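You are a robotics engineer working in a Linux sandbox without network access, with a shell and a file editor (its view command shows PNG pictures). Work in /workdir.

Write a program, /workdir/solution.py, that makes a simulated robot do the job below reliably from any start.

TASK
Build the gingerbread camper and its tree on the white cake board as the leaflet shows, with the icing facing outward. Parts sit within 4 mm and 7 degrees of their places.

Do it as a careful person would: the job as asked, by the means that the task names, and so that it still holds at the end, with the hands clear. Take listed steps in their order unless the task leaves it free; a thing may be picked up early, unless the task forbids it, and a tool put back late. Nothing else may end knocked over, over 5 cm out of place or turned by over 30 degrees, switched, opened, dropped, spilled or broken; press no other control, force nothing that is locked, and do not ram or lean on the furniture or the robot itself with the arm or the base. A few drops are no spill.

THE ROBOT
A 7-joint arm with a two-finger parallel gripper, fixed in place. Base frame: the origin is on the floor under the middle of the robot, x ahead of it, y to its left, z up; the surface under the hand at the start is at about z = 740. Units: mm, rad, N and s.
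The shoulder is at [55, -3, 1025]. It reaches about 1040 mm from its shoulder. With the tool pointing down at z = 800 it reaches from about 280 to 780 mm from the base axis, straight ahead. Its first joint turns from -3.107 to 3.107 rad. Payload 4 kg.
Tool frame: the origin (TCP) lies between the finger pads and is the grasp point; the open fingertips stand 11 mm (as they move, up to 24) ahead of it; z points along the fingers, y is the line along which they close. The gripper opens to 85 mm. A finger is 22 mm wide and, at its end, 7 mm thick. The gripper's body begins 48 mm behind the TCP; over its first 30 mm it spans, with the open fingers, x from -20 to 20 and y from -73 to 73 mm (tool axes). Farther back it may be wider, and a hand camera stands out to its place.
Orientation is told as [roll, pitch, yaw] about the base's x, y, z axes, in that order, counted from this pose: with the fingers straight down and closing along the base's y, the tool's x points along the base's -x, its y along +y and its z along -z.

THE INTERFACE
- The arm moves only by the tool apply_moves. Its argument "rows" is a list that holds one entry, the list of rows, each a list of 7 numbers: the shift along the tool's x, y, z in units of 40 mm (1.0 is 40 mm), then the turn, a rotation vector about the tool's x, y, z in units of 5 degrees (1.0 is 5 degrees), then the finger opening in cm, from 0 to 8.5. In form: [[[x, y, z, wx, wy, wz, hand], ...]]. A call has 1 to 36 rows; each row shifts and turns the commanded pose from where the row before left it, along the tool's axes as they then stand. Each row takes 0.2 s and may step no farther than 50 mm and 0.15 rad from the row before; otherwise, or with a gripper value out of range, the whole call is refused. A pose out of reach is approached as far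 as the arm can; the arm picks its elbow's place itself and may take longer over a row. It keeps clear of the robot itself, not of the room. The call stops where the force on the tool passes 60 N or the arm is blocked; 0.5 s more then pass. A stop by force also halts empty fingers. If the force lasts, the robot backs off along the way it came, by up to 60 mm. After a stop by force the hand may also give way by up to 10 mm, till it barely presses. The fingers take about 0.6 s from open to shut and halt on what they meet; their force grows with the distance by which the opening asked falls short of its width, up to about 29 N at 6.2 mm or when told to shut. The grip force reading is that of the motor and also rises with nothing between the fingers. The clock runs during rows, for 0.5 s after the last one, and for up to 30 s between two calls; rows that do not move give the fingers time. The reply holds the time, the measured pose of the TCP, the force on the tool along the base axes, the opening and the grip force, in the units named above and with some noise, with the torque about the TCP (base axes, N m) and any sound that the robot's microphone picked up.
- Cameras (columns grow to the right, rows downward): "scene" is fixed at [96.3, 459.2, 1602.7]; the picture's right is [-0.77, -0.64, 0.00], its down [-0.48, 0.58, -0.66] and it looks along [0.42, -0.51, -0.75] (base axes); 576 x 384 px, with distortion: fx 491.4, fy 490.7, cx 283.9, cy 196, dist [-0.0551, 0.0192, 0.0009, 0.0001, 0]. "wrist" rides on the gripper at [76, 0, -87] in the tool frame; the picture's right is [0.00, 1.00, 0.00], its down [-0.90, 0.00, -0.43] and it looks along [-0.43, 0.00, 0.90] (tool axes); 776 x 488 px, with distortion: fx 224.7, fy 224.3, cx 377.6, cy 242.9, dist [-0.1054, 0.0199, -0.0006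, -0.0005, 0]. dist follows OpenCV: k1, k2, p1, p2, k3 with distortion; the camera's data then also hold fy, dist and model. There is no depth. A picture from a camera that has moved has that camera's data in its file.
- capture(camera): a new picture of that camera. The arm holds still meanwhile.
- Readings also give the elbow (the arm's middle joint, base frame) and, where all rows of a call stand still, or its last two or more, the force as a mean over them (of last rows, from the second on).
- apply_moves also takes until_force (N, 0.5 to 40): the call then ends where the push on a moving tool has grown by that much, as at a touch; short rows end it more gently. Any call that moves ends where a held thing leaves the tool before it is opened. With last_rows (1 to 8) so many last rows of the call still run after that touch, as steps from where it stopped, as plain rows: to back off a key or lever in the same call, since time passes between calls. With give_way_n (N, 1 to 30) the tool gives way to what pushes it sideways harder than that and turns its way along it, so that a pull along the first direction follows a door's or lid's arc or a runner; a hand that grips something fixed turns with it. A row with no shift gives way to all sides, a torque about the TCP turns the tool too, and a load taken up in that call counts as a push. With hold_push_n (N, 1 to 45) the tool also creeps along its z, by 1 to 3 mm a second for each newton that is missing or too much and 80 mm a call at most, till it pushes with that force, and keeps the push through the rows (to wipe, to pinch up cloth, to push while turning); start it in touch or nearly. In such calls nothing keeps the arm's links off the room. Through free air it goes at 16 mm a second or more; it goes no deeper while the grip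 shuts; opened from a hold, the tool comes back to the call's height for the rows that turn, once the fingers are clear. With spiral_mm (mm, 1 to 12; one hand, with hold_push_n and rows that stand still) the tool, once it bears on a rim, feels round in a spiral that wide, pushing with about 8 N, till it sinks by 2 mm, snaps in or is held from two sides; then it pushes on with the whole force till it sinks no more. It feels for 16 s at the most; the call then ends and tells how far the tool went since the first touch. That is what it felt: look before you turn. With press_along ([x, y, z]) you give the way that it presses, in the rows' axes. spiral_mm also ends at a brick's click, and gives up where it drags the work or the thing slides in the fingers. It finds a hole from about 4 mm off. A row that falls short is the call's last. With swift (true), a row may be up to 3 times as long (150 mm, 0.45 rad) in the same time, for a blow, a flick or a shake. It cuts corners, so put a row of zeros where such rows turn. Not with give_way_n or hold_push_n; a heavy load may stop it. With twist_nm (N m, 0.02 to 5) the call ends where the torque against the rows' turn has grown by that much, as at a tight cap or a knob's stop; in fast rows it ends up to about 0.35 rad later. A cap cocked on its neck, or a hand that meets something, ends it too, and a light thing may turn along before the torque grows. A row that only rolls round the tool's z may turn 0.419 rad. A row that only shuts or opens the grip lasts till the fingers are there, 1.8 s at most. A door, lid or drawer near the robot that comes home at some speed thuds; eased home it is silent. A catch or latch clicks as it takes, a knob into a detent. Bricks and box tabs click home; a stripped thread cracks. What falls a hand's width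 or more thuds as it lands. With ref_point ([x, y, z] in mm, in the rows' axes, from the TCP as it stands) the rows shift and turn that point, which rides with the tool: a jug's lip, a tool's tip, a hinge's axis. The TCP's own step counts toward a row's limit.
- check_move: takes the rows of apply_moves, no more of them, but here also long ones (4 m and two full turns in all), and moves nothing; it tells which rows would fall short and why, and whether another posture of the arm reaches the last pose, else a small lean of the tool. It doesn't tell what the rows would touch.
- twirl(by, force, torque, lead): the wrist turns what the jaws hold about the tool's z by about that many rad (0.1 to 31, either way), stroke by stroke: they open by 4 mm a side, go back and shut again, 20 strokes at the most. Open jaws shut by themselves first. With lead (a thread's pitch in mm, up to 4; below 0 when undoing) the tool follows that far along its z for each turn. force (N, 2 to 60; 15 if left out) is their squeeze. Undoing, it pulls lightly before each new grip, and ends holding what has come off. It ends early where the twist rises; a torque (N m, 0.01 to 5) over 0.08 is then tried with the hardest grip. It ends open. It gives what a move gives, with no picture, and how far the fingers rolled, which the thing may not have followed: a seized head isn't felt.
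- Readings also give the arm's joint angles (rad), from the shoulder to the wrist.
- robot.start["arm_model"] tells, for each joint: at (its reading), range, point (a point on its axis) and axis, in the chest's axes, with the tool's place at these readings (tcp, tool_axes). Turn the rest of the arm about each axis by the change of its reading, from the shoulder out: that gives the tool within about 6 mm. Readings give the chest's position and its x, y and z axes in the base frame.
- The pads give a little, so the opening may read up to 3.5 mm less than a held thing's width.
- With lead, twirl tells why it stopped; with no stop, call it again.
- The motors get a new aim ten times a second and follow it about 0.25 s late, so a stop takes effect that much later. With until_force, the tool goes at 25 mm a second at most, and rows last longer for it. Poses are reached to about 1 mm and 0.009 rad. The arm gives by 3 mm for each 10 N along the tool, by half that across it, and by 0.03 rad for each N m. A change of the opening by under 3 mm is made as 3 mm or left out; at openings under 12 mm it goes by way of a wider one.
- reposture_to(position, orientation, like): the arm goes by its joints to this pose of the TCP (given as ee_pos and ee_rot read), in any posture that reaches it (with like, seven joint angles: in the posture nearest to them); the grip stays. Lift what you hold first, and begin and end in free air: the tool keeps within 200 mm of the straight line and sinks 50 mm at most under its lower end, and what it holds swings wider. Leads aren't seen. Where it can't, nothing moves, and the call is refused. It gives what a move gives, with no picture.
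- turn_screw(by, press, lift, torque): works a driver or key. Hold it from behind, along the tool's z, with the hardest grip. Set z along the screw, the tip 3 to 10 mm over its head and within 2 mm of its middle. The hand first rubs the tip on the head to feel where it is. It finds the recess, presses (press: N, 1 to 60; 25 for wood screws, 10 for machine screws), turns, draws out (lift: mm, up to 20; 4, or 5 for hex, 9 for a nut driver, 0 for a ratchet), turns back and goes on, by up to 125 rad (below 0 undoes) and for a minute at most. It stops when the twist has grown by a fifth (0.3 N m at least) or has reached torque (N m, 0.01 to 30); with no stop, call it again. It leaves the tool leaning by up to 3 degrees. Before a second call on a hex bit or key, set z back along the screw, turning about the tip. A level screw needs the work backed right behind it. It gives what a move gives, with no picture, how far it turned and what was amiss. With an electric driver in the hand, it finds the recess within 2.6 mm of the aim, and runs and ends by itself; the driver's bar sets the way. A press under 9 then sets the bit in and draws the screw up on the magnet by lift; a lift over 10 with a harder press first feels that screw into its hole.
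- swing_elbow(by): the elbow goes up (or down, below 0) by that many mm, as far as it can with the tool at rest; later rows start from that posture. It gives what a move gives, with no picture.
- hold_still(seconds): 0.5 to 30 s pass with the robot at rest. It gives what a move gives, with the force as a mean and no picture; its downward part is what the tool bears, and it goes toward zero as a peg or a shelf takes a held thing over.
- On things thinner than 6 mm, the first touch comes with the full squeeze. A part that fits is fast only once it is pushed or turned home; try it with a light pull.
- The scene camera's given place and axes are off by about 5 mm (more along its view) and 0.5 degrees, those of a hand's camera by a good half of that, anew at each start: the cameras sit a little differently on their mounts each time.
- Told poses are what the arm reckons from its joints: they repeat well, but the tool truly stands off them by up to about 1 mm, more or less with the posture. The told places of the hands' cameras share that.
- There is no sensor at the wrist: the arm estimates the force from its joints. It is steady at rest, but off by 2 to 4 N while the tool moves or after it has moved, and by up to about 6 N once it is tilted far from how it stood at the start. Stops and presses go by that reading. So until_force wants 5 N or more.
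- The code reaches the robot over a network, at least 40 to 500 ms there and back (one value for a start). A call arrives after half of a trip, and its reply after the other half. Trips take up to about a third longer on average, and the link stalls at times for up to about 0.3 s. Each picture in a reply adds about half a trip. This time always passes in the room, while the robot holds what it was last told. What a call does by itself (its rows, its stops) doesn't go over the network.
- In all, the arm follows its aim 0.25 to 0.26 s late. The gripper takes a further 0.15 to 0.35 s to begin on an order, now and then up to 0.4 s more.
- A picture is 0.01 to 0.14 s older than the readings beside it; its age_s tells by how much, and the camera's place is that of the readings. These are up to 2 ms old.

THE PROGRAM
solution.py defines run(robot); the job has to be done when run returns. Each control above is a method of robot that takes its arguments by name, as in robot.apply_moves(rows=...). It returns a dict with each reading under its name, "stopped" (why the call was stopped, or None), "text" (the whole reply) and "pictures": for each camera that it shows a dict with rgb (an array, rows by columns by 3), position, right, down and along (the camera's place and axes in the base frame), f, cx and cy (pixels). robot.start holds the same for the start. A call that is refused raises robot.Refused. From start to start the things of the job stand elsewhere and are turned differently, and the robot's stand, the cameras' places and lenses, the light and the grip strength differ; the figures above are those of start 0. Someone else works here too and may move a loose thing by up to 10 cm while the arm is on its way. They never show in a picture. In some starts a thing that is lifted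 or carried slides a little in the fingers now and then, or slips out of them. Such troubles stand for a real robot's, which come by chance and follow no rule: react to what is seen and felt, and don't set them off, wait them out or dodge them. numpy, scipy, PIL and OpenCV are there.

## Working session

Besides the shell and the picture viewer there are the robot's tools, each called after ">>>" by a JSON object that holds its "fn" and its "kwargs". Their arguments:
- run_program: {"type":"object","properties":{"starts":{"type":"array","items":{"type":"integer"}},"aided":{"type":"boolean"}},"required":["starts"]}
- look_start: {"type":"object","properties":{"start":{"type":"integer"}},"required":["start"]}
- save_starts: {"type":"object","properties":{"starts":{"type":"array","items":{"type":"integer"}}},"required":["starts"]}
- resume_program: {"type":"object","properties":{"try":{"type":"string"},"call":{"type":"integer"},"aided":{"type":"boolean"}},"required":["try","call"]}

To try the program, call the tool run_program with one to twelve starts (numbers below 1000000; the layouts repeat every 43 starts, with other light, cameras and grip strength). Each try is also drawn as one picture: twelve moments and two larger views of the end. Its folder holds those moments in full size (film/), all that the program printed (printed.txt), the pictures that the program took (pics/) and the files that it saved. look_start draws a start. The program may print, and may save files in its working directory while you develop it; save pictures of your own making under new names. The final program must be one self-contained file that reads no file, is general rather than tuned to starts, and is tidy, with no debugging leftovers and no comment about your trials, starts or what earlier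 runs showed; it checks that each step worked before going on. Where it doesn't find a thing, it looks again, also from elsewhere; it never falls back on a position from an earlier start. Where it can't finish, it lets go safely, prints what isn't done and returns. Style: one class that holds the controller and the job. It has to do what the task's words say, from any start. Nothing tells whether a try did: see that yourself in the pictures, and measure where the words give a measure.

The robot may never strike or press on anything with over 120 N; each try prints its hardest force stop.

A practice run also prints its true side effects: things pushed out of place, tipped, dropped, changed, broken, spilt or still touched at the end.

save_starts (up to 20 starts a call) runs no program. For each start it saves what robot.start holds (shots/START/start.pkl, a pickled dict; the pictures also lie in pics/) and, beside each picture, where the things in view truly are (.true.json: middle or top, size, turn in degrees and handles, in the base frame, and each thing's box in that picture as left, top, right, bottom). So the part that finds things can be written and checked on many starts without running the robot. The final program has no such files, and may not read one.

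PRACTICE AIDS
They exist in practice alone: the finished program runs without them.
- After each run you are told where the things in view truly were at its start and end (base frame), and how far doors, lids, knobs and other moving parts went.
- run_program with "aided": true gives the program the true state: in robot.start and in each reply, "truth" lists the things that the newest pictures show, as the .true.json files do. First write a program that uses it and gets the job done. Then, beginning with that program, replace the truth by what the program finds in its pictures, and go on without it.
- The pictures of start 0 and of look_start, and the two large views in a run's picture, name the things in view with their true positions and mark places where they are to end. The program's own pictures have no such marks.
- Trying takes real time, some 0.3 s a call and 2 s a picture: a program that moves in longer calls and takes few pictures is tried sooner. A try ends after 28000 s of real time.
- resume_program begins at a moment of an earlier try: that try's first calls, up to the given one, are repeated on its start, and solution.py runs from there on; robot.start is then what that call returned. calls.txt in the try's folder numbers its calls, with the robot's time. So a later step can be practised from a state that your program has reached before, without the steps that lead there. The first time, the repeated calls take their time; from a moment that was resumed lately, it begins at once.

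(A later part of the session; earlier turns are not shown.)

>>> {"fn": "run_program", "kwargs": {"starts": [32,33,34,35,36,37,38,39,40,41,42]}}

```text
start 32: the program ran to its end; ended at 715 s after 416 calls; force stops 0; side effects: none; picture: runs/066_start32/film.png
truly, at the start (base frame, mm): slotted cake board middle [305.0, -516.0, 751.0], turned -63.0 degrees; door side cookie middle [400.0, -220.0, 801.0], turned -146.0 degrees; window side cookie middle [442.0, -282.0, 801.0], turned 34.0 degrees; end wall cookie middle [524.0, -317.0, 793.0], turned -146.0 degrees; chocolate wheel cookie middle [106.0, -627.0, 771.0], turned -141.0 degrees; end wall cookie middle [445.0, -371.0, 793.0], turned -146.0 degrees; chocolate wheel cookie middle [34.0, -684.0, 771.0], turned -141.0 degrees; roof cookie middle [177.0, -812.0, 751.0], turned 47.0 degrees; red gumdrop middle [-1.0, -654.0, 772.0], turned -141.0 degrees; green gumdrop middle [85.0, -586.0, 772.0], turned -141.0 degrees; yellow gumdrop middle [42.0, -620.0, 772.0], turned -141.0 degrees; forked tree cookie middle [140.0, -669.0, 792.0], turned -141.0 degrees; pointed tree cookie middle [68.0, -727.0, 796.0], turned -141.0 degrees; large cookie holder middle [442.0, -282.0, 751.0], turned -146.0 degrees; small cookie holder middle [76.0, -663.0, 751.0], turned -141.0 degrees
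truly, at the end (base frame, mm): slotted cake board middle [305.0, -516.0, 751.0], turned -63.0 degrees; door side cookie middle [255.0, -500.0, 801.0], turned -62.0 degrees; window side cookie middle [321.0, -466.0, 801.0], turned 118.0 degrees; chocolate wheel cookie middle [231.0, -487.0, 771.0], turned 118.0 degrees; roof cookie middle [287.0, -482.0, 855.0], turned -62.0 degrees; red gumdrop middle [264.0, -438.0, 861.0], turned -123.0 degrees; green gumdrop middle [291.0, -537.0, 861.0], turned -123.0 degrees; yellow gumdrop middle [329.0, -517.0, 861.0], turned -123.0 degrees; forked tree cookie middle [348.0, -598.0, 792.0], turned -62.0 degrees; pointed tree cookie middle [347.0, -598.0, 809.0], turned -152.0 degrees; leaflet middle [472.0, -801.0, 873.0], turned -134.0 degrees; large cookie holder middle [442.0, -282.0, 751.0], turned -146.0 degrees; small cookie holder middle [76.0, -663.0, 751.0], turned -141.0 degrees
The camper and its tree are built.

start 33: the program ran to its end; ended at 941 s after 490 calls; force stops 0; side effects: none; picture: runs/066_start33/film.png
truly, at the start (base frame, mm): slotted cake board middle [414.0, -381.0, 751.0], turned -31.0 degrees; door side cookie middle [598.0, -221.0, 801.0], turned -108.0 degrees; window side cookie middle [670.0, -244.0, 801.0], turned 72.0 degrees; end wall cookie middle [756.0, -221.0, 793.0], turned -108.0 degrees; chocolate wheel cookie middle [284.0, -550.0, 771.0], turned -169.0 degrees; end wall cookie middle [726.0, -312.0, 793.0], turned -108.0 degrees; chocolate wheel cookie middle [194.0, -568.0, 771.0], turned -169.0 degrees; roof cookie middle [337.0, -784.0, 751.0], turned -49.0 degrees; red gumdrop middle [177.0, -525.0, 772.0], turned -169.0 degrees;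 green gumdrop middle [285.0, -504.0, 772.0], turned -169.0 degrees; yellow gumdrop middle [231.0, -515.0, 772.0], turned -169.0 degrees; forked tree cookie middle [295.0, -604.0, 792.0], turned -169.0 degrees; pointed tree cookie middle [205.0, -622.0, 796.0], turned -169.0 degrees; large cookie holder middle [670.0, -244.0, 751.0], turned -108.0 degrees
truly, at the end (base frame, mm): slotted cake board middle [414.0, -381.0, 751.0], turned -31.0 degrees; door side cookie middle [362.0, -392.0, 801.0], turned -31.0 degrees; window side cookie middle [401.0, -329.0, 801.0], turned 148.0 degrees; end wall cookie middle [329.0, -329.0, 793.0], turned -122.0 degrees; chocolate wheel cookie middle [336.0, -395.0, 771.0], turned 148.0 degrees; roof cookie middle [382.0, -361.0, 855.0], turned -31.0 degrees; red gumdrop middle [339.0, -336.0, 861.0], turned -131.0 degrees; green gumdrop middle [413.0, -407.0, 861.0], turned -152.0 degrees; yellow gumdrop middle [437.0, -368.0, 861.0], turned -122.0 degrees; forked tree cookie middle [493.0, -430.0, 792.0], turned 148.0 degrees; pointed tree cookie middle [493.0, -429.0, 809.0], turned 58.0 degrees; large cookie holder middle [670.0, -244.0, 751.0], turned -108.0 degrees; small cookie holder middle [241.0, -569.0, 751.0], turned -169.0 degrees; leaflet middle [675.0, -676.0, 873.0], turned -138.0 degrees
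The camper and its tree are built.

start 34: the program ran to its end; ended at 667 s after 429 calls; force stops 0; side effects: none; picture: runs/066_start34/film.png
truly, at the start (base frame, mm): slotted cake board middle [286.0, -347.0, 751.0], turned 42.0 degrees; door side cookie middle [450.0, -102.0, 801.0], turned -132.0 degrees; window side cookie middle [505.0, -152.0, 801.0], turned 48.0 degrees; end wall cookie middle [593.0, -167.0, 793.0], turned -132.0 degrees; chocolate wheel cookie middle [100.0, -549.0, 771.0], turned -149.0 degrees; end wall cookie middle [529.0, -238.0, 793.0], turned -132.0 degrees; chocolate wheel cookie middle [22.0, -596.0, 771.0], turned -149.0 degrees; roof cookie middle [215.0, -746.0, 751.0], turned 30.0 degrees; red gumdrop middle [-9.0, -562.0, 772.0], turned -149.0 degrees; green gumdrop middle [85.0, -505.0, 772.0], turned -149.0 degrees; yellow gumdrop middle [38.0, -534.0, 772.0], turned -149.0 degrees; forked tree cookie middle [129.0, -596.0, 792.0], turned -149.0 degrees; pointed tree cookie middle [50.0, -643.0, 796.0], turned -149.0 degrees; large cookie holder middle [505.0, -152.0, 751.0], turned -132.0 degrees; leaflet middle [548.0, -594.0, 873.0], turned -122.0 degrees
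truly, at the end (base frame, mm): slotted cake board middle [286.0, -347.0, 751.0], turned 42.0 degrees; door side cookie middle [283.0, -400.0, 801.0], turned 42.0 degrees; window side cookie middle [233.0, -345.0, 801.0], turned -138.0 degrees; chocolate wheel cookie middle [207.0, -348.0, 771.0], turned -138.0 degrees; end wall cookie middle [212.0, -414.0, 793.0], turned -48.0 degrees; chocolate wheel cookie middle [277.0, -426.0, 771.0], turned -138.0 degrees; roof cookie middle [259.0, -373.0, 855.0], turned 42.0 degrees; red gumdrop middle [222.0, -407.0, 861.0], turned -138.0 degrees; green gumdrop middle [311.0, -356.0, 861.0], turned -108.0 degrees; yellow gumdrop middle [282.0, -324.0, 861.0], turned -108.0 degrees; forked tree cookie middle [355.0, -285.0, 792.0], turned 42.0 degrees; pointed tree cookie middle [355.0, -284.0, 809.0], turned -48.0 degrees; large cookie holder middle [505.0, -152.0, 751.0], turned -132.0 degrees; leaflet middle [548.0, -594.0, 873.0], turned -122.0 degrees; small cookie holder middle [66.0, -581.0, 751.0], turned -149.0 degrees
The camper and its tree are built.

start 35: the program ran to its end; ended at 684 s after 447 calls; force stops 0; side effects: none; picture: runs/066_start35/film.png
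truly, at the start (base frame, mm): slotted cake board middle [370.0, -420.0, 751.0], turned -81.0 degrees; door side cookie middle [581.0, -186.0, 801.0], turned -135.0 degrees; window side cookie middle [634.0, -240.0, 801.0], turned 45.0 degrees; end wall cookie middle [721.0, -260.0, 793.0], turned -135.0 degrees; chocolate wheel cookie middle [111.0, -542.0, 771.0], turned -137.0 degrees; end wall cookie middle [652.0, -327.0, 793.0], turned -135.0 degrees; chocolate wheel cookie middle [44.0, -605.0, 771.0], turned -137.0 degrees; roof cookie middle [320.0, -795.0, 751.0], turned 111.0 degrees; red gumdrop middle [7.0, -579.0, 772.0], turned -137.0 degrees; green gumdrop middle [87.0, -503.0, 772.0], turned -137.0 degrees; yellow gumdrop middle [47.0, -541.0, 772.0], turned -137.0 degrees; forked tree cookie middle [149.0, -582.0, 792.0], turned -137.0 degrees; pointed tree cookie middle [82.0, -645.0, 796.0], turned -137.0 degrees; small cookie holder middle [85.0, -581.0, 751.0], turned -137.0 degrees
truly, at the end (base frame, mm): slotted cake board middle [370.0, -420.0, 751.0], turned -81.0 degrees; door side cookie middle [327.0, -389.0, 801.0], turned -81.0 degrees; window side cookie middle [400.0, -378.0, 801.0], turned 99.0 degrees; end wall cookie middle [373.0, -445.0, 793.0], turned 9.0 degrees; chocolate wheel cookie middle [309.0, -370.0, 771.0], turned -81.0 degrees; roof cookie middle [364.0, -384.0, 855.0], turned -81.0 degrees; red gumdrop middle [356.0, -334.0, 861.0], turned -80.0 degrees; green gumdrop middle [349.0, -437.0, 861.0], turned -112.0 degrees; yellow gumdrop middle [393.0, -429.0, 861.0], turned -113.0 degrees; forked tree cookie middle [384.0, -512.0, 792.0], turned -81.0 degrees; pointed tree cookie middle [383.0, -512.0,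 809.0], turned 9.0 degrees; leaflet middle [645.0, -620.0, 873.0], turned -132.0 degrees; large cookie holder middle [634.0, -240.0, 751.0], turned -135.0 degrees; small cookie holder middle [85.0, -581.0, 751.0], turned -137.0 degrees
The camper and its tree are built.

start 36: the program ran to its end; ended at 826 s after 417 calls; force stops 0; side effects: none; picture: runs/066_start36/film.png
truly, at the start (base frame, mm): slotted cake board middle [334.0, -486.0, 751.0], turned -25.0 degrees; door side cookie middle [441.0, -224.0, 801.0], turned -105.0 degrees; window side cookie middle [513.0, -243.0, 801.0], turned 75.0 degrees; end wall cookie middle [598.0, -216.0, 793.0], turned -105.0 degrees; chocolate wheel cookie middle [84.0, -536.0, 771.0], turned -127.0 degrees; end wall cookie middle [574.0, -309.0, 793.0], turned -105.0 degrees; chocolate wheel cookie middle [29.0, -610.0, 771.0], turned -127.0 degrees; roof cookie middle [184.0, -752.0, 751.0], turned -170.0 degrees; red gumdrop middle [-13.0, -590.0, 772.0], turned -127.0 degrees; green gumdrop middle [53.0, -502.0, 772.0], turned -127.0 degrees; yellow gumdrop middle [20.0, -546.0, 772.0], turned -127.0 degrees; forked tree cookie middle [128.0, -569.0, 792.0], turned -127.0 degrees; pointed tree cookie middle [73.0, -643.0, 796.0], turned -127.0 degrees; small cookie holder middle [64.0, -579.0, 751.0], turned -127.0 degrees
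truly, at the end (base frame, mm): slotted cake board middle [334.0, -486.0, 751.0], turned -25.0 degrees; door side cookie middle [284.0, -504.0, 801.0], turned -25.0 degrees; window side cookie middle [317.0, -437.0, 801.0], turned 155.0 degrees; end wall cookie middle [244.0, -444.0, 793.0], turned -115.0 degrees; chocolate wheel cookie middle [259.0, -508.0, 771.0], turned 155.0 degrees; roof cookie middle [301.0, -471.0, 855.0], turned -25.0 degrees; red gumdrop middle [255.0, -450.0, 861.0], turned -84.0 degrees; green gumdrop middle [337.0, -512.0, 861.0], turned -85.0 degrees; yellow gumdrop middle [356.0, -473.0, 861.0], turned -85.0 degrees; forked tree cookie middle [418.0, -526.0, 792.0], turned -25.0 degrees; pointed tree cookie middle [418.0, -527.0, 809.0], turned -115.0 degrees; leaflet middle [522.0, -751.0, 873.0], turned -143.0 degrees; large cookie holder middle [513.0, -243.0, 751.0], turned -105.0 degrees; small cookie holder middle [64.0, -579.0, 751.0], turned -127.0 degrees
The camper and its tree are built.

start 37: the program ran to its end; ended at 636 s after 421 calls; force stops 0; side effects: none; picture: runs/066_start37/film.png
truly, at the start (base frame, mm): slotted cake board middle [354.0, -399.0, 751.0], turned 120.0 degrees; door side cookie middle [513.0, -79.0, 801.0], turned -169.0 degrees; window side cookie middle [528.0, -153.0, 801.0], turned 11.0 degrees; end wall cookie middle [590.0, -217.0, 793.0], turned -169.0 degrees; chocolate wheel cookie middle [167.0, -504.0, 771.0], turned -131.0 degrees; end wall cookie middle [496.0, -236.0, 793.0], turned -169.0 degrees; chocolate wheel cookie middle [106.0, -573.0, 771.0], turned -131.0 degrees; roof cookie middle [295.0, -704.0, 751.0], turned 142.0 degrees;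 red gumdrop middle [67.0, -550.0, 772.0], turned -131.0 degrees; green gumdrop middle [139.0, -468.0, 772.0], turned -131.0 degrees; yellow gumdrop middle [103.0, -509.0, 772.0], turned -131.0 degrees; forked tree cookie middle [208.0, -541.0, 792.0], turned -131.0 degrees; pointed tree cookie middle [147.0, -610.0, 796.0], turned -131.0 degrees; large cookie holder middle [528.0, -153.0, 751.0], turned -169.0 degrees; small cookie holder middle [144.0, -545.0, 751.0], turned -131.0 degrees
truly, at the end (base frame, mm): slotted cake board middle [354.0, -399.0, 751.0], turned 120.0 degrees; door side cookie middle [404.0, -413.0, 801.0], turned 120.0 degrees; window side cookie middle [340.0, -450.0, 801.0], turned -60.0 degrees; end wall cookie middle [341.0, -378.0, 793.0], turned -150.0 degrees; chocolate wheel cookie middle [338.0, -477.0, 771.0], turned -59.0 degrees; roof cookie middle [373.0, -431.0, 855.0], turned 121.0 degrees; red gumdrop middle [398.0, -474.0, 861.0], turned -89.0 degrees; green gumdrop middle [366.0, -377.0, 861.0], turned -120.0 degrees; yellow gumdrop middle [328.0, -399.0, 861.0], turned -120.0 degrees; forked tree cookie middle [307.0, -319.0, 792.0], turned -60.0 degrees; pointed tree cookie middle [307.0, -319.0, 809.0], turned 30.0 degrees; leaflet middle [649.0, -564.0, 873.0], turned -141.0 degrees; large cookie holder middle [528.0, -153.0, 751.0], turned -169.0 degrees; small cookie holder middle [144.0, -545.0, 751.0], turned -131.0 degrees
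The camper and its tree are built.

start 38: the program ran to its end; ended at 780 s after 433 calls; force stops 0; side effects: none; picture: runs/066_start38/film.png
truly, at the start (base frame, mm): slotted cake board middle [445.0, -456.0, 751.0], turned -43.0 degrees; door side cookie middle [639.0, -181.0, 801.0], turned -167.0 degrees; window side cookie middle [656.0, -254.0, 801.0], turned 13.0 degrees; end wall cookie middle [720.0, -316.0, 793.0], turned -167.0 degrees; chocolate wheel cookie middle [194.0, -530.0, 771.0], turned -145.0 degrees; end wall cookie middle [627.0, -338.0, 793.0], turned -167.0 degrees; chocolate wheel cookie middle [118.0, -582.0, 771.0], turned -145.0 degrees; roof cookie middle [310.0, -736.0, 751.0], turned -3.0 degrees; red gumdrop middle [85.0, -550.0, 772.0], turned -145.0 degrees; green gumdrop middle [176.0, -488.0, 772.0], turned -145.0 degrees; yellow gumdrop middle [131.0, -519.0, 772.0], turned -145.0 degrees; forked tree cookie middle [225.0, -575.0, 792.0], turned -145.0 degrees; pointed tree cookie middle [149.0, -627.0, 796.0], turned -145.0 degrees; large cookie holder middle [656.0, -254.0, 751.0], turned -167.0 degrees; camping bowl middle [781.0, -60.0, 764.0], turned -135.0 degrees; camping bowl middle [785.0, 85.0, 764.0], turned -135.0 degrees
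truly, at the end (base frame, mm): slotted cake board middle [445.0, -456.0, 751.0], turned -43.0 degrees; door side cookie middle [393.0, -458.0, 801.0], turned -43.0 degrees; window side cookie middle [444.0, -404.0, 801.0], turned 137.0 degrees; end wall cookie middle [373.0, -388.0, 793.0], turned -133.0 degrees; chocolate wheel cookie middle [366.0, -454.0, 771.0], turned 137.0 degrees; roof cookie middle [418.0, -431.0, 855.0], turned -43.0 degrees; red gumdrop middle [382.0, -396.0, 861.0], turned -104.0 degrees; green gumdrop middle [440.0, -481.0, 861.0], turned -105.0 degrees; yellow gumdrop middle [470.0, -450.0, 861.0], turned -104.0 degrees; forked tree cookie middle [513.0, -519.0, 792.0], turned -43.0 degrees; pointed tree cookie middle [513.0, -519.0, 809.0], turned -133.0 degrees; leaflet middle [690.0, -608.0, 873.0], turned -132.0 degrees; large cookie holder middle [656.0, -254.0, 751.0], turned -167.0 degrees; small cookie holder middle [162.0, -564.0, 751.0], turned -145.0 degrees
The camper and its tree are built.

start 39: the program ran to its end; ended at 736 s after 420 calls; force stops 0; side effects: none; picture: runs/066_start39/film.png
truly, at the start (base frame, mm): slotted cake board middle [340.0, -311.0, 751.0], turned -65.0 degrees; door side cookie middle [514.0, -121.0, 801.0], turned -133.0 degrees; window side cookie middle [569.0, -172.0, 801.0], turned 47.0 degrees; end wall cookie middle [657.0, -187.0, 793.0], turned -133.0 degrees; chocolate wheel cookie middle [68.0, -426.0, 771.0], turned -132.0 degrees; end wall cookie middle [591.0, -258.0, 793.0], turned -133.0 degrees; chocolate wheel cookie middle [6.0, -494.0, 771.0], turned -132.0 degrees; roof cookie middle [259.0, -577.0, 751.0], turned 113.0 degrees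; red gumdrop middle [-33.0, -470.0, 772.0], turned -132.0 degrees; green gumdrop middle [41.0, -389.0, 772.0], turned -132.0 degrees; yellow gumdrop middle [4.0, -429.0, 772.0], turned -132.0 degrees; forked tree cookie middle [109.0, -463.0, 792.0], turned -132.0 degrees; pointed tree cookie middle [47.0, -531.0, 796.0], turned -132.0 degrees; small cookie holder middle [44.0, -466.0, 751.0], turned -132.0 degrees
truly, at the end (base frame, mm): slotted cake board middle [340.0, -311.0, 751.0], turned -65.0 degrees; door side cookie middle [290.0, -293.0, 801.0], turned -65.0 degrees; window side cookie middle [358.0, -263.0, 801.0], turned 115.0 degrees; chocolate wheel cookie middle [363.0, -236.0, 771.0], turned -65.0 degrees; end wall cookie middle [298.0, -222.0, 793.0], turned -155.0 degrees; roof cookie middle [325.0, -277.0, 855.0], turned -65.0 degrees; red gumdrop middle [303.0, -231.0, 861.0], turned -65.0 degrees; green gumdrop middle [326.0, -332.0, 861.0], turned -95.0 degrees; yellow gumdrop middle [366.0, -312.0, 861.0], turned -64.0 degrees; forked tree cookie middle [379.0, -396.0, 792.0], turned -65.0 degrees; pointed tree cookie middle [379.0, -397.0, 809.0], turned 25.0 degrees; large cookie holder middle [569.0, -172.0, 751.0], turned -133.0 degrees; leaflet middle [607.0, -488.0, 873.0], turned -138.0 degrees
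The camper and its tree are built.

start 40: the program ran to its end; ended at 595 s after 395 calls; force stops 0; side effects: none; picture: runs/066_start40/film.png
truly, at the start (base frame, mm): slotted cake board middle [287.0, -329.0, 751.0], turned 51.0 degrees; door side cookie middle [384.0, -40.0, 801.0], turned -136.0 degrees; window side cookie middle [437.0, -93.0, 801.0], turned 44.0 degrees; end wall cookie middle [524.0, -113.0, 793.0], turned -136.0 degrees; chocolate wheel cookie middle [75.0, -426.0, 771.0], turned -133.0 degrees; end wall cookie middle [455.0, -180.0, 793.0], turned -136.0 degrees; chocolate wheel cookie middle [12.0, -493.0, 771.0], turned -133.0 degrees; roof cookie middle [189.0, -627.0, 751.0], turned 52.0 degrees; red gumdrop middle [-27.0, -469.0, 772.0], turned -133.0 degrees; green gumdrop middle [49.0, -389.0, 772.0], turned -133.0 degrees; yellow gumdrop middle [11.0, -429.0, 772.0], turned -133.0 degrees; forked tree cookie middle [115.0, -464.0, 792.0], turned -133.0 degrees; pointed tree cookie middle [52.0, -531.0, 796.0], turned -133.0 degrees; small cookie holder middle [51.0, -466.0, 751.0], turned -133.0 degrees; large cookie holder middle [437.0, -93.0, 751.0], turned -136.0 degrees; leaflet middle [503.0, -631.0, 873.0], turned -138.0 degrees
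truly, at the end (base frame, mm): slotted cake board middle [287.0, -329.0, 751.0], turned 51.0 degrees; door side cookie middle [293.0, -381.0, 801.0], turned 51.0 degrees; window side cookie middle [235.0, -334.0, 801.0], turned -129.0 degrees; chocolate wheel cookie middle [208.0, -342.0, 771.0], turned -129.0 degrees; end wall cookie middle [224.0, -406.0, 793.0], turned -39.0 degrees; roof cookie middle [263.0, -358.0, 855.0], turned 51.0 degrees; red gumdrop middle [232.0, -398.0, 861.0], turned -99.0 degrees; green gumdrop middle [312.0, -333.0, 861.0], turned -69.0 degrees; yellow gumdrop middle [278.0, -305.0, 861.0], turned -99.0 degrees; forked tree cookie middle [346.0, -258.0, 792.0], turned -129.0 degrees; pointed tree cookie middle [346.0, -258.0, 809.0], turned -39.0 degrees; large cookie holder middle [437.0, -93.0, 751.0], turned -136.0 degrees; leaflet middle [503.0, -631.0, 873.0], turned -138.0 degrees; small cookie holder middle [51.0, -466.0, 751.0], turned -133.0 degrees
The camper and its tree are built.

start 41: the program ran to its end; ended at 644 s after 419 calls; force stops 0; side effects: none; picture: runs/066_start41/film.png
truly, at the start (base frame, mm): slotted cake board middle [306.0, -348.0, 751.0], turned 135.0 degrees; door side cookie middle [556.0, -117.0, 801.0], turned -136.0 degrees; window side cookie middle [608.0, -171.0, 801.0], turned 44.0 degrees; end wall cookie middle [695.0, -192.0, 793.0], turned -136.0 degrees; chocolate wheel cookie middle [149.0, -449.0, 771.0], turned -120.0 degrees; end wall cookie middle [626.0, -259.0, 793.0], turned -136.0 degrees; chocolate wheel cookie middle [103.0, -529.0, 771.0], turned -120.0 degrees; roof cookie middle [244.0, -687.0, 751.0], turned 94.0 degrees; red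 gumdrop middle [60.0, -515.0, 772.0], turned -120.0 degrees; green gumdrop middle [115.0, -419.0, 772.0], turned -120.0 degrees; yellow gumdrop middle [87.0, -467.0, 772.0], turned -120.0 degrees; forked tree cookie middle [197.0, -477.0, 792.0], turned -120.0 degrees; pointed tree cookie middle [151.0, -557.0, 796.0], turned -120.0 degrees; small cookie holder middle [135.0, -494.0, 751.0], turned -120.0 degrees
truly, at the end (base frame, mm): slotted cake board middle [306.0, -348.0, 751.0], turned 135.0 degrees; door side cookie middle [358.0, -347.0, 801.0], turned 136.0 degrees; window side cookie middle [306.0, -400.0, 801.0], turned -45.0 degrees; end wall cookie middle [289.0, -330.0, 793.0], turned -134.0 degrees; chocolate wheel cookie middle [385.0, -351.0, 771.0], turned 135.0 degrees; roof cookie middle [332.0, -373.0, 855.0], turned 135.0 degrees; red gumdrop middle [368.0, -408.0, 861.0], turned -74.0 degrees; green gumdrop middle [312.0, -321.0, 861.0], turned -74.0 degrees; yellow gumdrop middle [281.0, -354.0, 861.0], turned -74.0 degrees; forked tree cookie middle [240.0, -282.0, 792.0], turned -45.0 degrees; pointed tree cookie middle [239.0, -282.0, 809.0], turned -134.0 degrees; small cookie holder middle [135.0, -494.0, 751.0], turned -120.0 degrees; large cookie holder middle [608.0, -171.0, 751.0], turned -136.0 degrees; leaflet middle [616.0, -602.0, 873.0], turned -130.0 degrees
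The camper and its tree are built.

start 42: the program ran to its end; ended at 692 s after 424 calls; force stops 0; side effects: none; picture: runs/066_start42/film.png
truly, at the start (base frame, mm): slotted cake board middle [464.0, -388.0, 751.0], turned -41.0 degrees; door side cookie middle [610.0, -165.0, 801.0], turned -137.0 degrees; window side cookie middle [660.0, -220.0, 801.0], turned 43.0 degrees; end wall cookie middle [747.0, -242.0, 793.0], turned -137.0 degrees; chocolate wheel cookie middle [283.0, -455.0, 771.0], turned -121.0 degrees; end wall cookie middle [676.0, -307.0, 793.0], turned -137.0 degrees; chocolate wheel cookie middle [235.0, -534.0, 771.0], turned -121.0 degrees; roof cookie middle [323.0, -729.0, 751.0], turned 35.0 degrees; red gumdrop middle [192.0, -518.0, 772.0], turned -121.0 degrees; green gumdrop middle [249.0, -424.0, 772.0], turned -121.0 degrees; yellow gumdrop middle [221.0, -471.0, 772.0], turned -121.0 degrees; forked tree cookie middle [330.0, -484.0, 792.0], turned -121.0 degrees; pointed tree cookie middle [283.0, -563.0, 796.0], turned -121.0 degrees; large cookie holder middle [660.0, -220.0, 751.0], turned -137.0 degrees
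truly, at the end (base frame, mm): slotted cake board middle [464.0, -388.0, 751.0], turned -41.0 degrees; door side cookie middle [412.0, -391.0, 801.0], turned -41.0 degrees; window side cookie middle [460.0, -336.0, 801.0], turned 139.0 degrees; end wall cookie middle [390.0, -323.0, 793.0], turned -131.0 degrees; chocolate wheel cookie middle [385.0, -389.0, 771.0], turned 139.0 degrees; roof cookie middle [436.0, -364.0, 855.0], turned -41.0 degrees; red gumdrop middle [399.0, -331.0, 861.0], turned -102.0 degrees; green gumdrop middle [459.0, -414.0, 861.0], turned -102.0 degrees; yellow gumdrop middle [488.0, -381.0, 861.0], turned -102.0 degrees; forked tree cookie middle [534.0, -449.0, 792.0], turned -41.0 degrees; pointed tree cookie middle [534.0, -449.0, 809.0], turned -131.0 degrees; large cookie holder middle [660.0, -220.0, 751.0], turned -137.0 degrees; leaflet middle [655.0, -654.0, 873.0], turned -134.0 degrees; small cookie holder middle [268.0, -500.0, 751.0], turned -121.0 degrees
The camper and its tree are built.
```

```bash
cd /workdir && cat > tmp/end66.py <<'E'
import numpy as np
D={
32:((305,-516,-63),dict(door=(255,-500,801,-62),window=(321,-466,801,118),wheel=[(231,-487,771,118)],roof=(287,-482,855,-62),red=(264,-438,861),green=(291,-537,861),yellow=(329,-517,861),forked=(348,-598,792,-62),pointed=(347,-598,809,-152))),
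33:((414,-381,-31),dict(door=(362,-392,801,-31),window=(401,-329,801,148),wall=[(329,-329,793,-122)],wheel=[(336,-395,771,148)],roof=(382,-361,855,-31),red=(339,-336,861),green=(413,-407,861),yellow=(437,-368,861),forked=(493,-430,792,148),pointed=(493,-429,809,58))),
34:((286,-347,42),dict(door=(283,-400,801,42),window=(233,-345,801,-138),wall=[(212,-414,793,-48)],wheel=[(207,-348,771,-138),(277,-426,771,-138)],roof=(259,-373,855,42),red=(222,-407,861),green=(311,-356,861),yellow=(282,-324,861),forked=(355,-285,792,42),pointed=(355,-284,809,-48))),
35:((370,-420,-81),dict(door=(327,-389,801,-81),window=(400,-378,801,99),wall=[(373,-445,793,9)],wheel=[(309,-370,771,-81)],roof=(364,-384,855,-81),red=(356,-334,861),green=(349,-437,861),yellow=(393,-429,861),forked=(384,-512,792,-81),pointed=(383,-512,809,9))),
36:((334,-486,-25),dict(door=(284,-504,801,-25),window=(317,-437,801,155),wall=[(244,-444,793,-115)],wheel=[(259,-508,771,155)],roof=(301,-471,855,-25),red=(255,-450,861),green=(337,-512,861),yellow=(356,-473,861),forked=(418,-526,792,-25),pointed=(418,-527,809,-115))),
37:((354,-399,120),dict(door=(404,-413,801,120),window=(340,-450,801,-60),wall=[(341,-378,793,-150)],wheel=[(338,-477,771,-59)],roof=(373,-431,855,121),red=(398,-474,861),green=(366,-377,861),yellow=(328,-399,861),forked=(307,-319,792,-60),pointed=(307,-319,809,30))),
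38:((445,-456,-43),dict(door=(393,-458,801,-43),window=(444,-404,801,137),wall=[(373,-388,793,-133)],wheel=[(366,-454,771,137)],roof=(418,-431,855,-43),red=(382,-396,861),green=(440,-481,861),yellow=(470,-450,861),forked=(513,-519,792,-43),pointed=(513,-519,809,-133))),
39:((340,-311,-65),dict(door=(290,-293,801,-65),window=(358,-263,801,115),wall=[(298,-222,793,-155)],wheel=[(363,-236,771,-65)],roof=(325,-277,855,-65),red=(303,-231,861),green=(326,-332,861),yellow=(366,-312,861),forked=(379,-396,792,-65),pointed=(379,-397,809,25))),
40:((287,-329,51),dict(door=(293,-381,801,51),window=(235,-334,801,-129),wall=[(224,-406,793,-39)],wheel=[(208,-342,771,-129)],roof=(263,-358,855,51),red=(232,-398,861),green=(312,-333,861),yellow=(278,-305,861),forked=(346,-258,792,-129),pointed=(346,-258,809,-39))),
41:((306,-348,135),dict(door=(358,-347,801,136),window=(306,-400,801,-45),wall=[(289,-330,793,-134)],wheel=[(385,-351,771,135)],roof=(332,-373,855,135),red=(368,-408,861),green=(312,-321,861),yellow=(281,-354,861),forked=(240,-282,792,-45),pointed=(239,-282,809,-134))),
42:((464,-388,-41),dict(door=(412,-391,801,-41),window=(460,-336,801,139),wall=[(390,-323,793,-131)],wheel=[(385,-389,771,139)],roof=(436,-364,855,-41),red=(399,-331,861),green=(459,-414,861),yellow=(488,-381,861),forked=(534,-449,792,-41),pointed=(534,-449,809,-131))),
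}
G=dict(door=[(-37,-37,801,0,360)],window=[(-37,37,801,180,360)],wall=[(-99,0,793,-90,360),(25,0,793,90,360)],wheel=[(-59,52.5,771,0,180),(-59,-52.5,771,0,180)],roof=[(-37,0,855.5,0,360)],red=[(-87,0,861)],green=[(13,-22,861)],yellow=[(13,22,861)],forked=[(93,0,792,0,180)],pointed=[(93,0,809,90,180)])
for s,((bx,by,a),P) in D.items():
    c,n=np.cos(np.radians(a)),np.sin(np.radians(a)); E=[]
    for k,vs in P.items():
        for v in (vs if isinstance(vs,list) else [vs]):
            p=np.array([c*(v[0]-bx)+n*(v[1]-by),-n*(v[0]-bx)+c*(v[1]-by),v[2]])
            g=min(G[k],key=lambda g:np.linalg.norm(p-g[:3]))
            E.append((np.linalg.norm(p-g[:3]),abs((v[3]-a-g[3]+g[4]/2)%g[4]-g[4]/2) if len(g)>3 else 0,k))
    print(s,len(E),'parts; worst %.1f mm (%s), %.0f deg'%(max(E)[0],max(E)[2],max(e[1] for e in E)))
E
python tmp/end66.py; ls runs/066_start32 runs/066_start32/film; ls runs/066_start32/pics | tail -4; python - <<'E'
from PIL import Image
ims=[Image.open(f'/workdir/runs/066_start{s}/film.png') for s in range(32,43)]
print(ims[0].size)
E
```

```text
32 9 parts; worst 1.7 mm (roof), 1 deg
33 10 parts; worst 2.1 mm (door), 1 deg
34 11 parts; worst 2.3 mm (yellow), 0 deg
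35 10 parts; worst 1.6 mm (pointed), 0 deg
36 10 parts; worst 1.7 mm (pointed), 0 deg
37 10 parts; worst 0.8 mm (wall), 1 deg
38 10 parts; worst 1.3 mm (yellow), 0 deg
39 10 parts; worst 1.7 mm (pointed), 0 deg
40 10 parts; worst 1.4 mm (red), 0 deg
41 10 parts; worst 2.3 mm (green), 1 deg
42 10 parts; worst 1.1 mm (yellow), 0 deg
runs/066_start32:
calls.txt
film
film.png
pics
printed.txt
solution.py

runs/066_start32/film:
00_0s.png
01_26s.png
02_76s.png
03_98s.png
04_127s.png
05_180s.png
06_225s.png
07_311s.png
08_388s.png
09_481s.png
10_657s.png
11_715s.png
463_wrist.json
463_wrist.png
465_wrist.json
465_wrist.png
(1280, 1000)
```

>>> {"fn": "save_starts", "kwargs": {"starts": [32,33,35,36,37,38,39,41,42]}}

```text
shots/32: start.pkl, pics/000_scene.true.json, pics/000_wrist.true.json
shots/33: start.pkl, pics/000_scene.true.json, pics/000_wrist.true.json
shots/35: start.pkl, pics/000_scene.true.json, pics/000_wrist.true.json
shots/36: start.pkl, pics/000_scene.true.json, pics/000_wrist.true.json
shots/37: start.pkl, pics/000_scene.true.json, pics/000_wrist.true.json
shots/38: start.pkl, pics/000_scene.true.json, pics/000_wrist.true.json
shots/39: start.pkl, pics/000_scene.true.json, pics/000_wrist.true.json
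shots/41: start.pkl, pics/000_scene.true.json, pics/000_wrist.true.json
shots/42: start.pkl, pics/000_scene.true.json, pics/000_wrist.true.json
```

```bash
cd /workdir && cat > dev/ends.py <<'E'
import sys,glob,numpy as np
from PIL import Image,ImageDraw
runs=sorted(glob.glob('/workdir/runs/'+sys.argv[1]),key=lambda r:int(r.split('start')[1]))
ims=[]
for r in runs:
    f=sorted(glob.glob(r+'/film/*.png')); a,b=[np.asarray(Image.open(x).convert('RGB'),float) for x in (f[0],f[-1])]
    im=Image.fromarray(((a+b)/2).astype(np.uint8)).resize((520,347)); ImageDraw.Draw(im).text((4,4),r.split('/')[-1],fill=(255,255,0)); ims.append(im)
W=3;H=-(-len(ims)//W); o=Image.new('RGB',(520*W,347*H))
for k,im in enumerate(ims): o.paste(im,(520*(k%W),347*(k//W)))
o.save('/workdir/tmp/a.png')
ims=[Image.open(r+'/film.png').crop((640,600,1280,1000)).resize((520,325)) for r in runs]; o=Image.new('RGB',(520*W,325*H))
for k,im in enumerate(ims): o.paste(im,(520*(k%W),325*(k//W)))
o.save('/workdir/tmp/b.png')
E
python dev/ends.py '066_*'; python -c "
from PIL import Image;print(Image.open('/workdir/runs/066_start32/film/00_0s.png').size)"; grep -l leaflet shots/{32,33,35,36,37,38,39,41,42}/pics/*.true.json
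```

```text
(640, 400)
```

View /workdir/tmp/a.png

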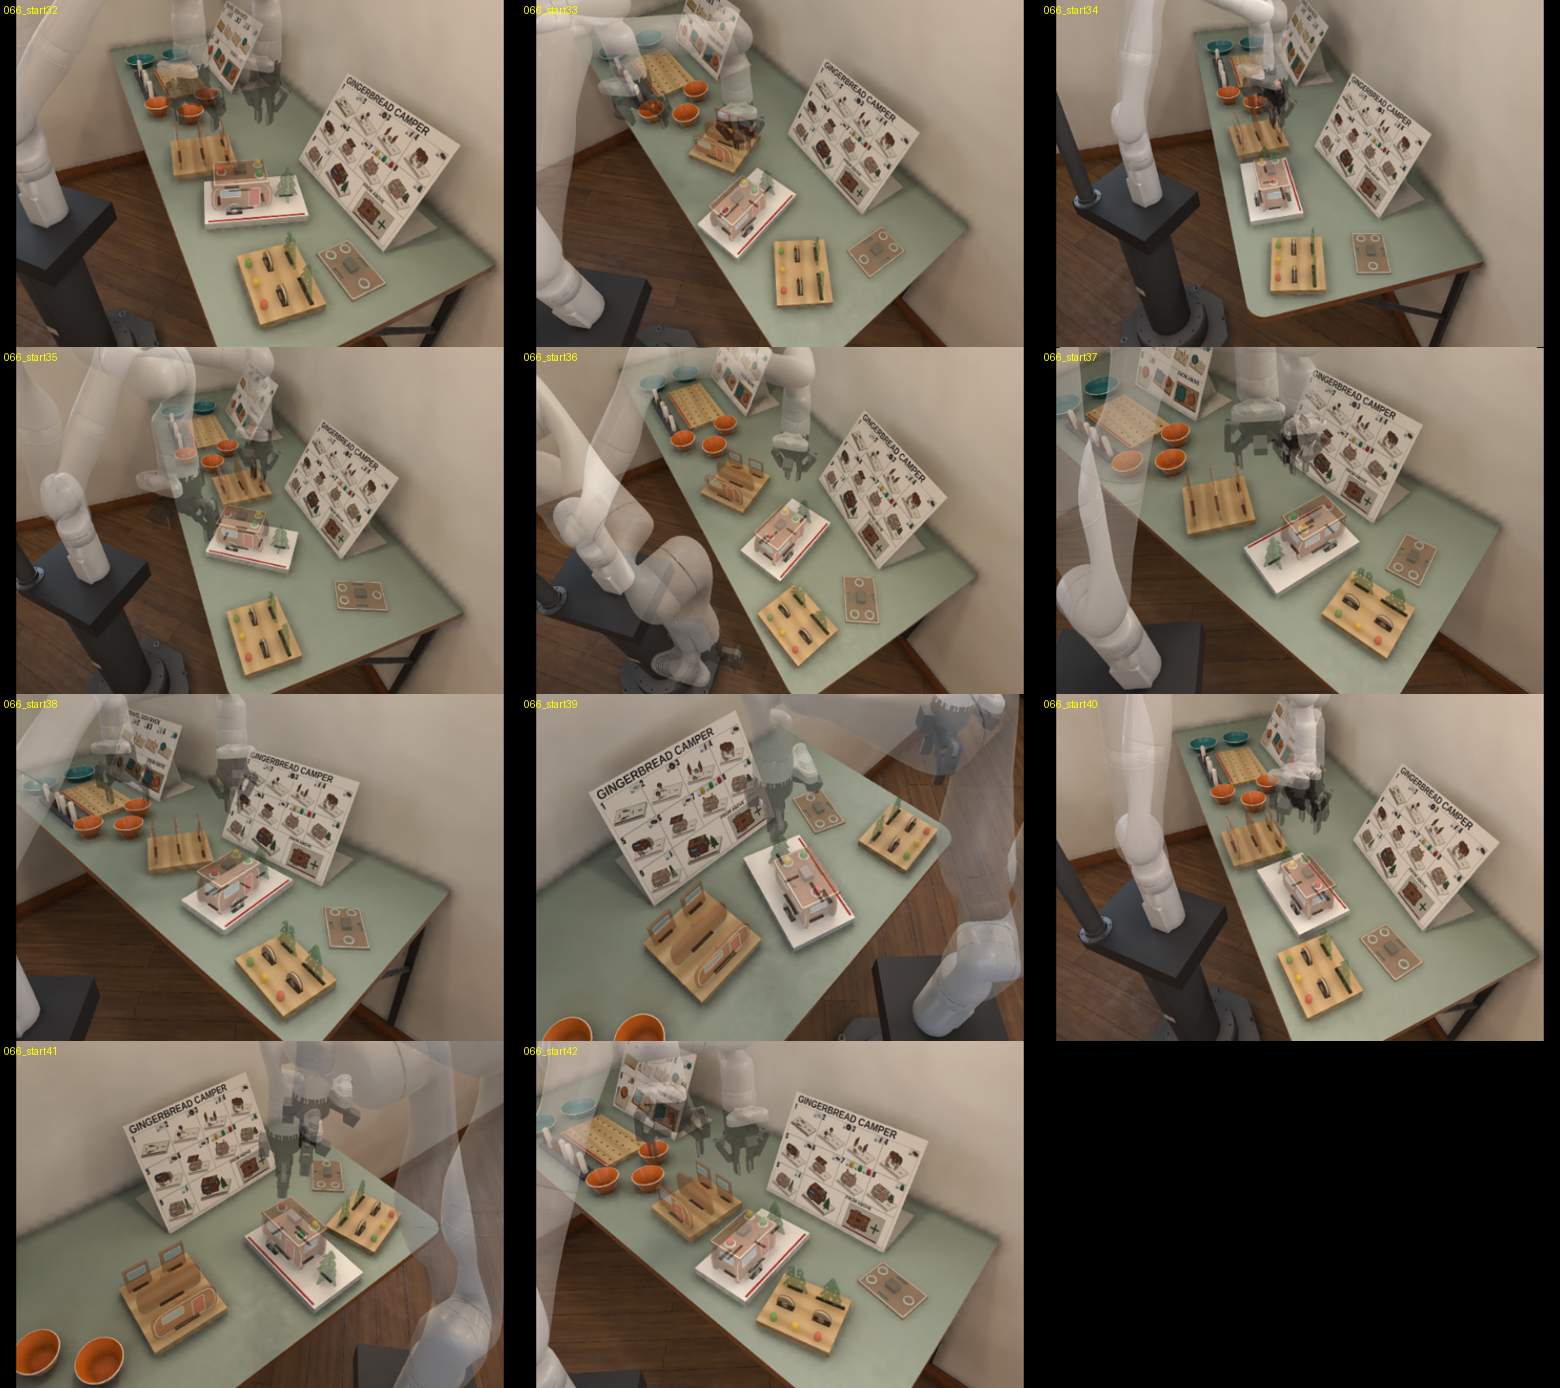

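```bash
cd /workdir; cmp solution.py dev/final_v2.py && echo same; wc -l solution.py; ls; ls -d */066_* 2>/dev/null; for d in $(find . -maxdepth 2 -type d -name '066_*' | sort); do echo "$d $(wc -l < $d/calls.txt) calls; printed: $(cat $d/printed.txt | tr '\n' '|' | cut -c1-300)"; done
```

```text
same
1444 solution.py
__pycache__
dev
pics
runs
shots
solution.py
src
start0
tmp
runs/066_start32
runs/066_start33
runs/066_start34
runs/066_start35
runs/066_start36
runs/066_start37
runs/066_start38
runs/066_start39
runs/066_start40
runs/066_start41
runs/066_start42
./runs/066_start32 416 calls; printed: The camper and its tree are built.|
./runs/066_start33 490 calls; printed: The camper and its tree are built.|
./runs/066_start34 429 calls; printed: The camper and its tree are built.|
./runs/066_start35 447 calls; printed: The camper and its tree are built.|
./runs/066_start36 417 calls; printed: The camper and its tree are built.|
./runs/066_start37 421 calls; printed: The camper and its tree are built.|
./runs/066_start38 433 calls; printed: The camper and its tree are built.|
./runs/066_start39 420 calls; printed: The camper and its tree are built.|
./runs/066_start40 395 calls; printed: The camper and its tree are built.|
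./runs/066_start41 419 calls; printed: The camper and its tree are built.|
./runs/066_start42 424 calls; printed: The camper and its tree are built.|
```

```bash
cd /workdir; ls runs/066_start33; ls runs/066_start33/pics | wc -l; head -30 runs/066_start33/calls.txt | cut -c1-220; grep -n "def " solution.py
```

```text
calls.txt
film
film.png
pics
printed.txt
solution.py
256
1 9.2 s apply_moves
2 11.5 s apply_moves
3 11.8 s capture
4 14.9 s apply_moves
5 15.2 s capture
6 18.7 s apply_moves
7 20.5 s apply_moves
8 20.9 s capture
9 24.8 s apply_moves
10 26.6 s apply_moves
11 26.9 s capture
12 30.4 s apply_moves
13 32.4 s apply_moves
14 32.7 s capture
15 36.0 s apply_moves
16 37.1 s apply_moves
17 37.5 s capture
18 47.8 s apply_moves
19 50.1 s apply_moves
20 50.4 s capture
21 59.9 s apply_moves
22 60.3 s capture
23 65.4 s apply_moves
24 65.8 s capture
25 71.7 s apply_moves
26 72.1 s capture
27 76.7 s apply_moves
28 77.0 s capture
29 79.6 s apply_moves
30 81.5 s apply_moves
42:def pose(x=0.0, y=0.0, z=0.0, yaw=0.0, pitch=0.0, roll=0.0):
50:def nudge(vector):
58:def difference(first, second):
64:def moved(frame, points):
68:def shifted(frame, shift):
74:def tilt_of(frame):
79:def bearing_of(vector):
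83:def rectangle(x, y, width, height):
87:def arc(x, y, radius, first, last, count):
92:def circle(radius, count=20):
96:def mirrored(right_half):
101:def patch(outline, level, colour, layer=0.0):
106:def band(lower, upper, colour):
111:def prism(outline, low, high, colour):
116:def lathe(profile, colour, x=0.0, y=0.0, count=12):
121:def placed(frame, faces):
125:def upright(faces):
130:def make_shape(faces, smooth=False):
155:def board_faces():
163:def holder_faces(width, depth, grooves):
168:def pane(x, y, width, height, colour):
173:def side_faces(panes):
174:    def rounded(inset):
183:def wheel_faces():
190:def roof_faces():
201:def gumdrop_faces(colour):
207:def hand_faces(opening):
218:def fingertip(opening):
246:def make_view(picture, correction=np.eye(4)):
260:def project(view, points, camera=None):
275:def sample(image, pixels, border=0.0):
284:def pixel_rays(view):
296:def render(view, bodies):
328:def outline_of(view, shape, frame):
341:def visible_edges(view, drawn, number, shape, frame):
354:    def look_up(layer, distance):
376:def find_edges(view, pixels, edges, reach):
392:def fit_edges(views, arrange, fitted, spread, reaches, start=None):
404:    def pixels_of(parameters):
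443:def likeness(view):
445:    def traits(rgb):
457:def agreement(view, bodies, chosen):
469:def landmarks(eye, bodies, frame):
491:def sweep(view, bodies, level, centre, radius, cell=5.0):
523:def silhouette(view, colour, centre):
540:def fit_silhouettes(blobs, shape, centre, floor):
544:    def misfits(values, start):
594:def hand_boxes(opening):
606:def wrap(angle):
613:    def __init__(self, robot):
637:    def tool(self):
642:    def wrist(self, tool):
646:    def stretch(self, tool):
650:    def bend(self, tool):
658:    def eased(self, tool, pivot=None, margin=12.0):
670:    def polar(self, tool):
681:    def from_polar(self, values):
686:    def follow(self, path, **options):
706:    def straight(self, start, target, stride, turn=6.0):
711:    def line(self, target, stride=25.0, **options):
714:    def settle(self, target):
724:    def clear_height(self):
731:    def swing(self, stops, **options):
741:    def route(self, here, there):
753:    def flipped(self):
757:    def unwind(self):
768:    def travel(self, target, may_unwind=True):
792:    def rise(self):
796:    def set_fingers(self, opening):
800:    def grips_with(self, force):
808:    def holding(self):
811:    def grip(self, part, width):
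829:    def where(self, name, tool=None):
839:    def put(self, part, host, frame):
842:    def ground_of(self, name):
848:    def level_of(self, name):
852:    def support_under(self, origin, ray, height):
859:    def riders(self, name):
863:    def known(self):
866:    def clearance(self, tool, opening, spared):
877:    def match_readings(self, camera):
888:    def look(self):
896:    def refit(self, views, name, freedom, spread, reaches, pivot=None):
905:        def seat_for(values):
910:        def arrange(values, view):
923:    def search(self, view, name, centres, radius):
933:            def arrange(values, view, guess=guess):
945:    def heading_at(self, spot, turn):
949:    def look_from(self, spot, height, turn):
960:    def find(self, name, hint=None):
962:        def height_for(merit):
966:        def spots():
993:    def find_fallen_roof(self, guess):
1003:    def track(self, view, name):
1022:    def recheck(self, name):
1030:    def sight(self, view, part):
1043:    def spot_gumdrop(self, views, part):
1066:    def shows_whole(self, view, part):
1074:    def look_round(self, part, turns):
1087:    def survey(self, part):
1110:    def locate_gumdrop(self, part):
1119:    def locate(self, part):
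1134:    def calibrate(self):
1138:        def arrange(values, view):
1153:    def awkwardness(self, part, tool, rise):
1163:    def plan(self, part, host, goals):
1182:    def plan_return(self, part):
1210:    def next_way(self, part):
1224:    def rise_of(self, part):
1228:    def way_down(self, target, rises):
1233:    def reach_for(self, part, way):
1256:    def pick(self, part, way):
1271:    def still_held(self, part):
1278:    def measure_held(self, view, part):
1290:    def carry(self, part, host, goal):
1310:    def set_down(self, part, host, goal):
1331:    def place(self, part, host, goal):
1335:    def at_goal(self, part):
1343:    def sits_in_ring(self, part):
1357:    def inspect(self, part):
1373:    def install(self, part):
1391:    def review(self):
1406:    def let_go(self):
1418:    def find_kit(self):
1426:    def build(self):
1443:def run(robot):
```

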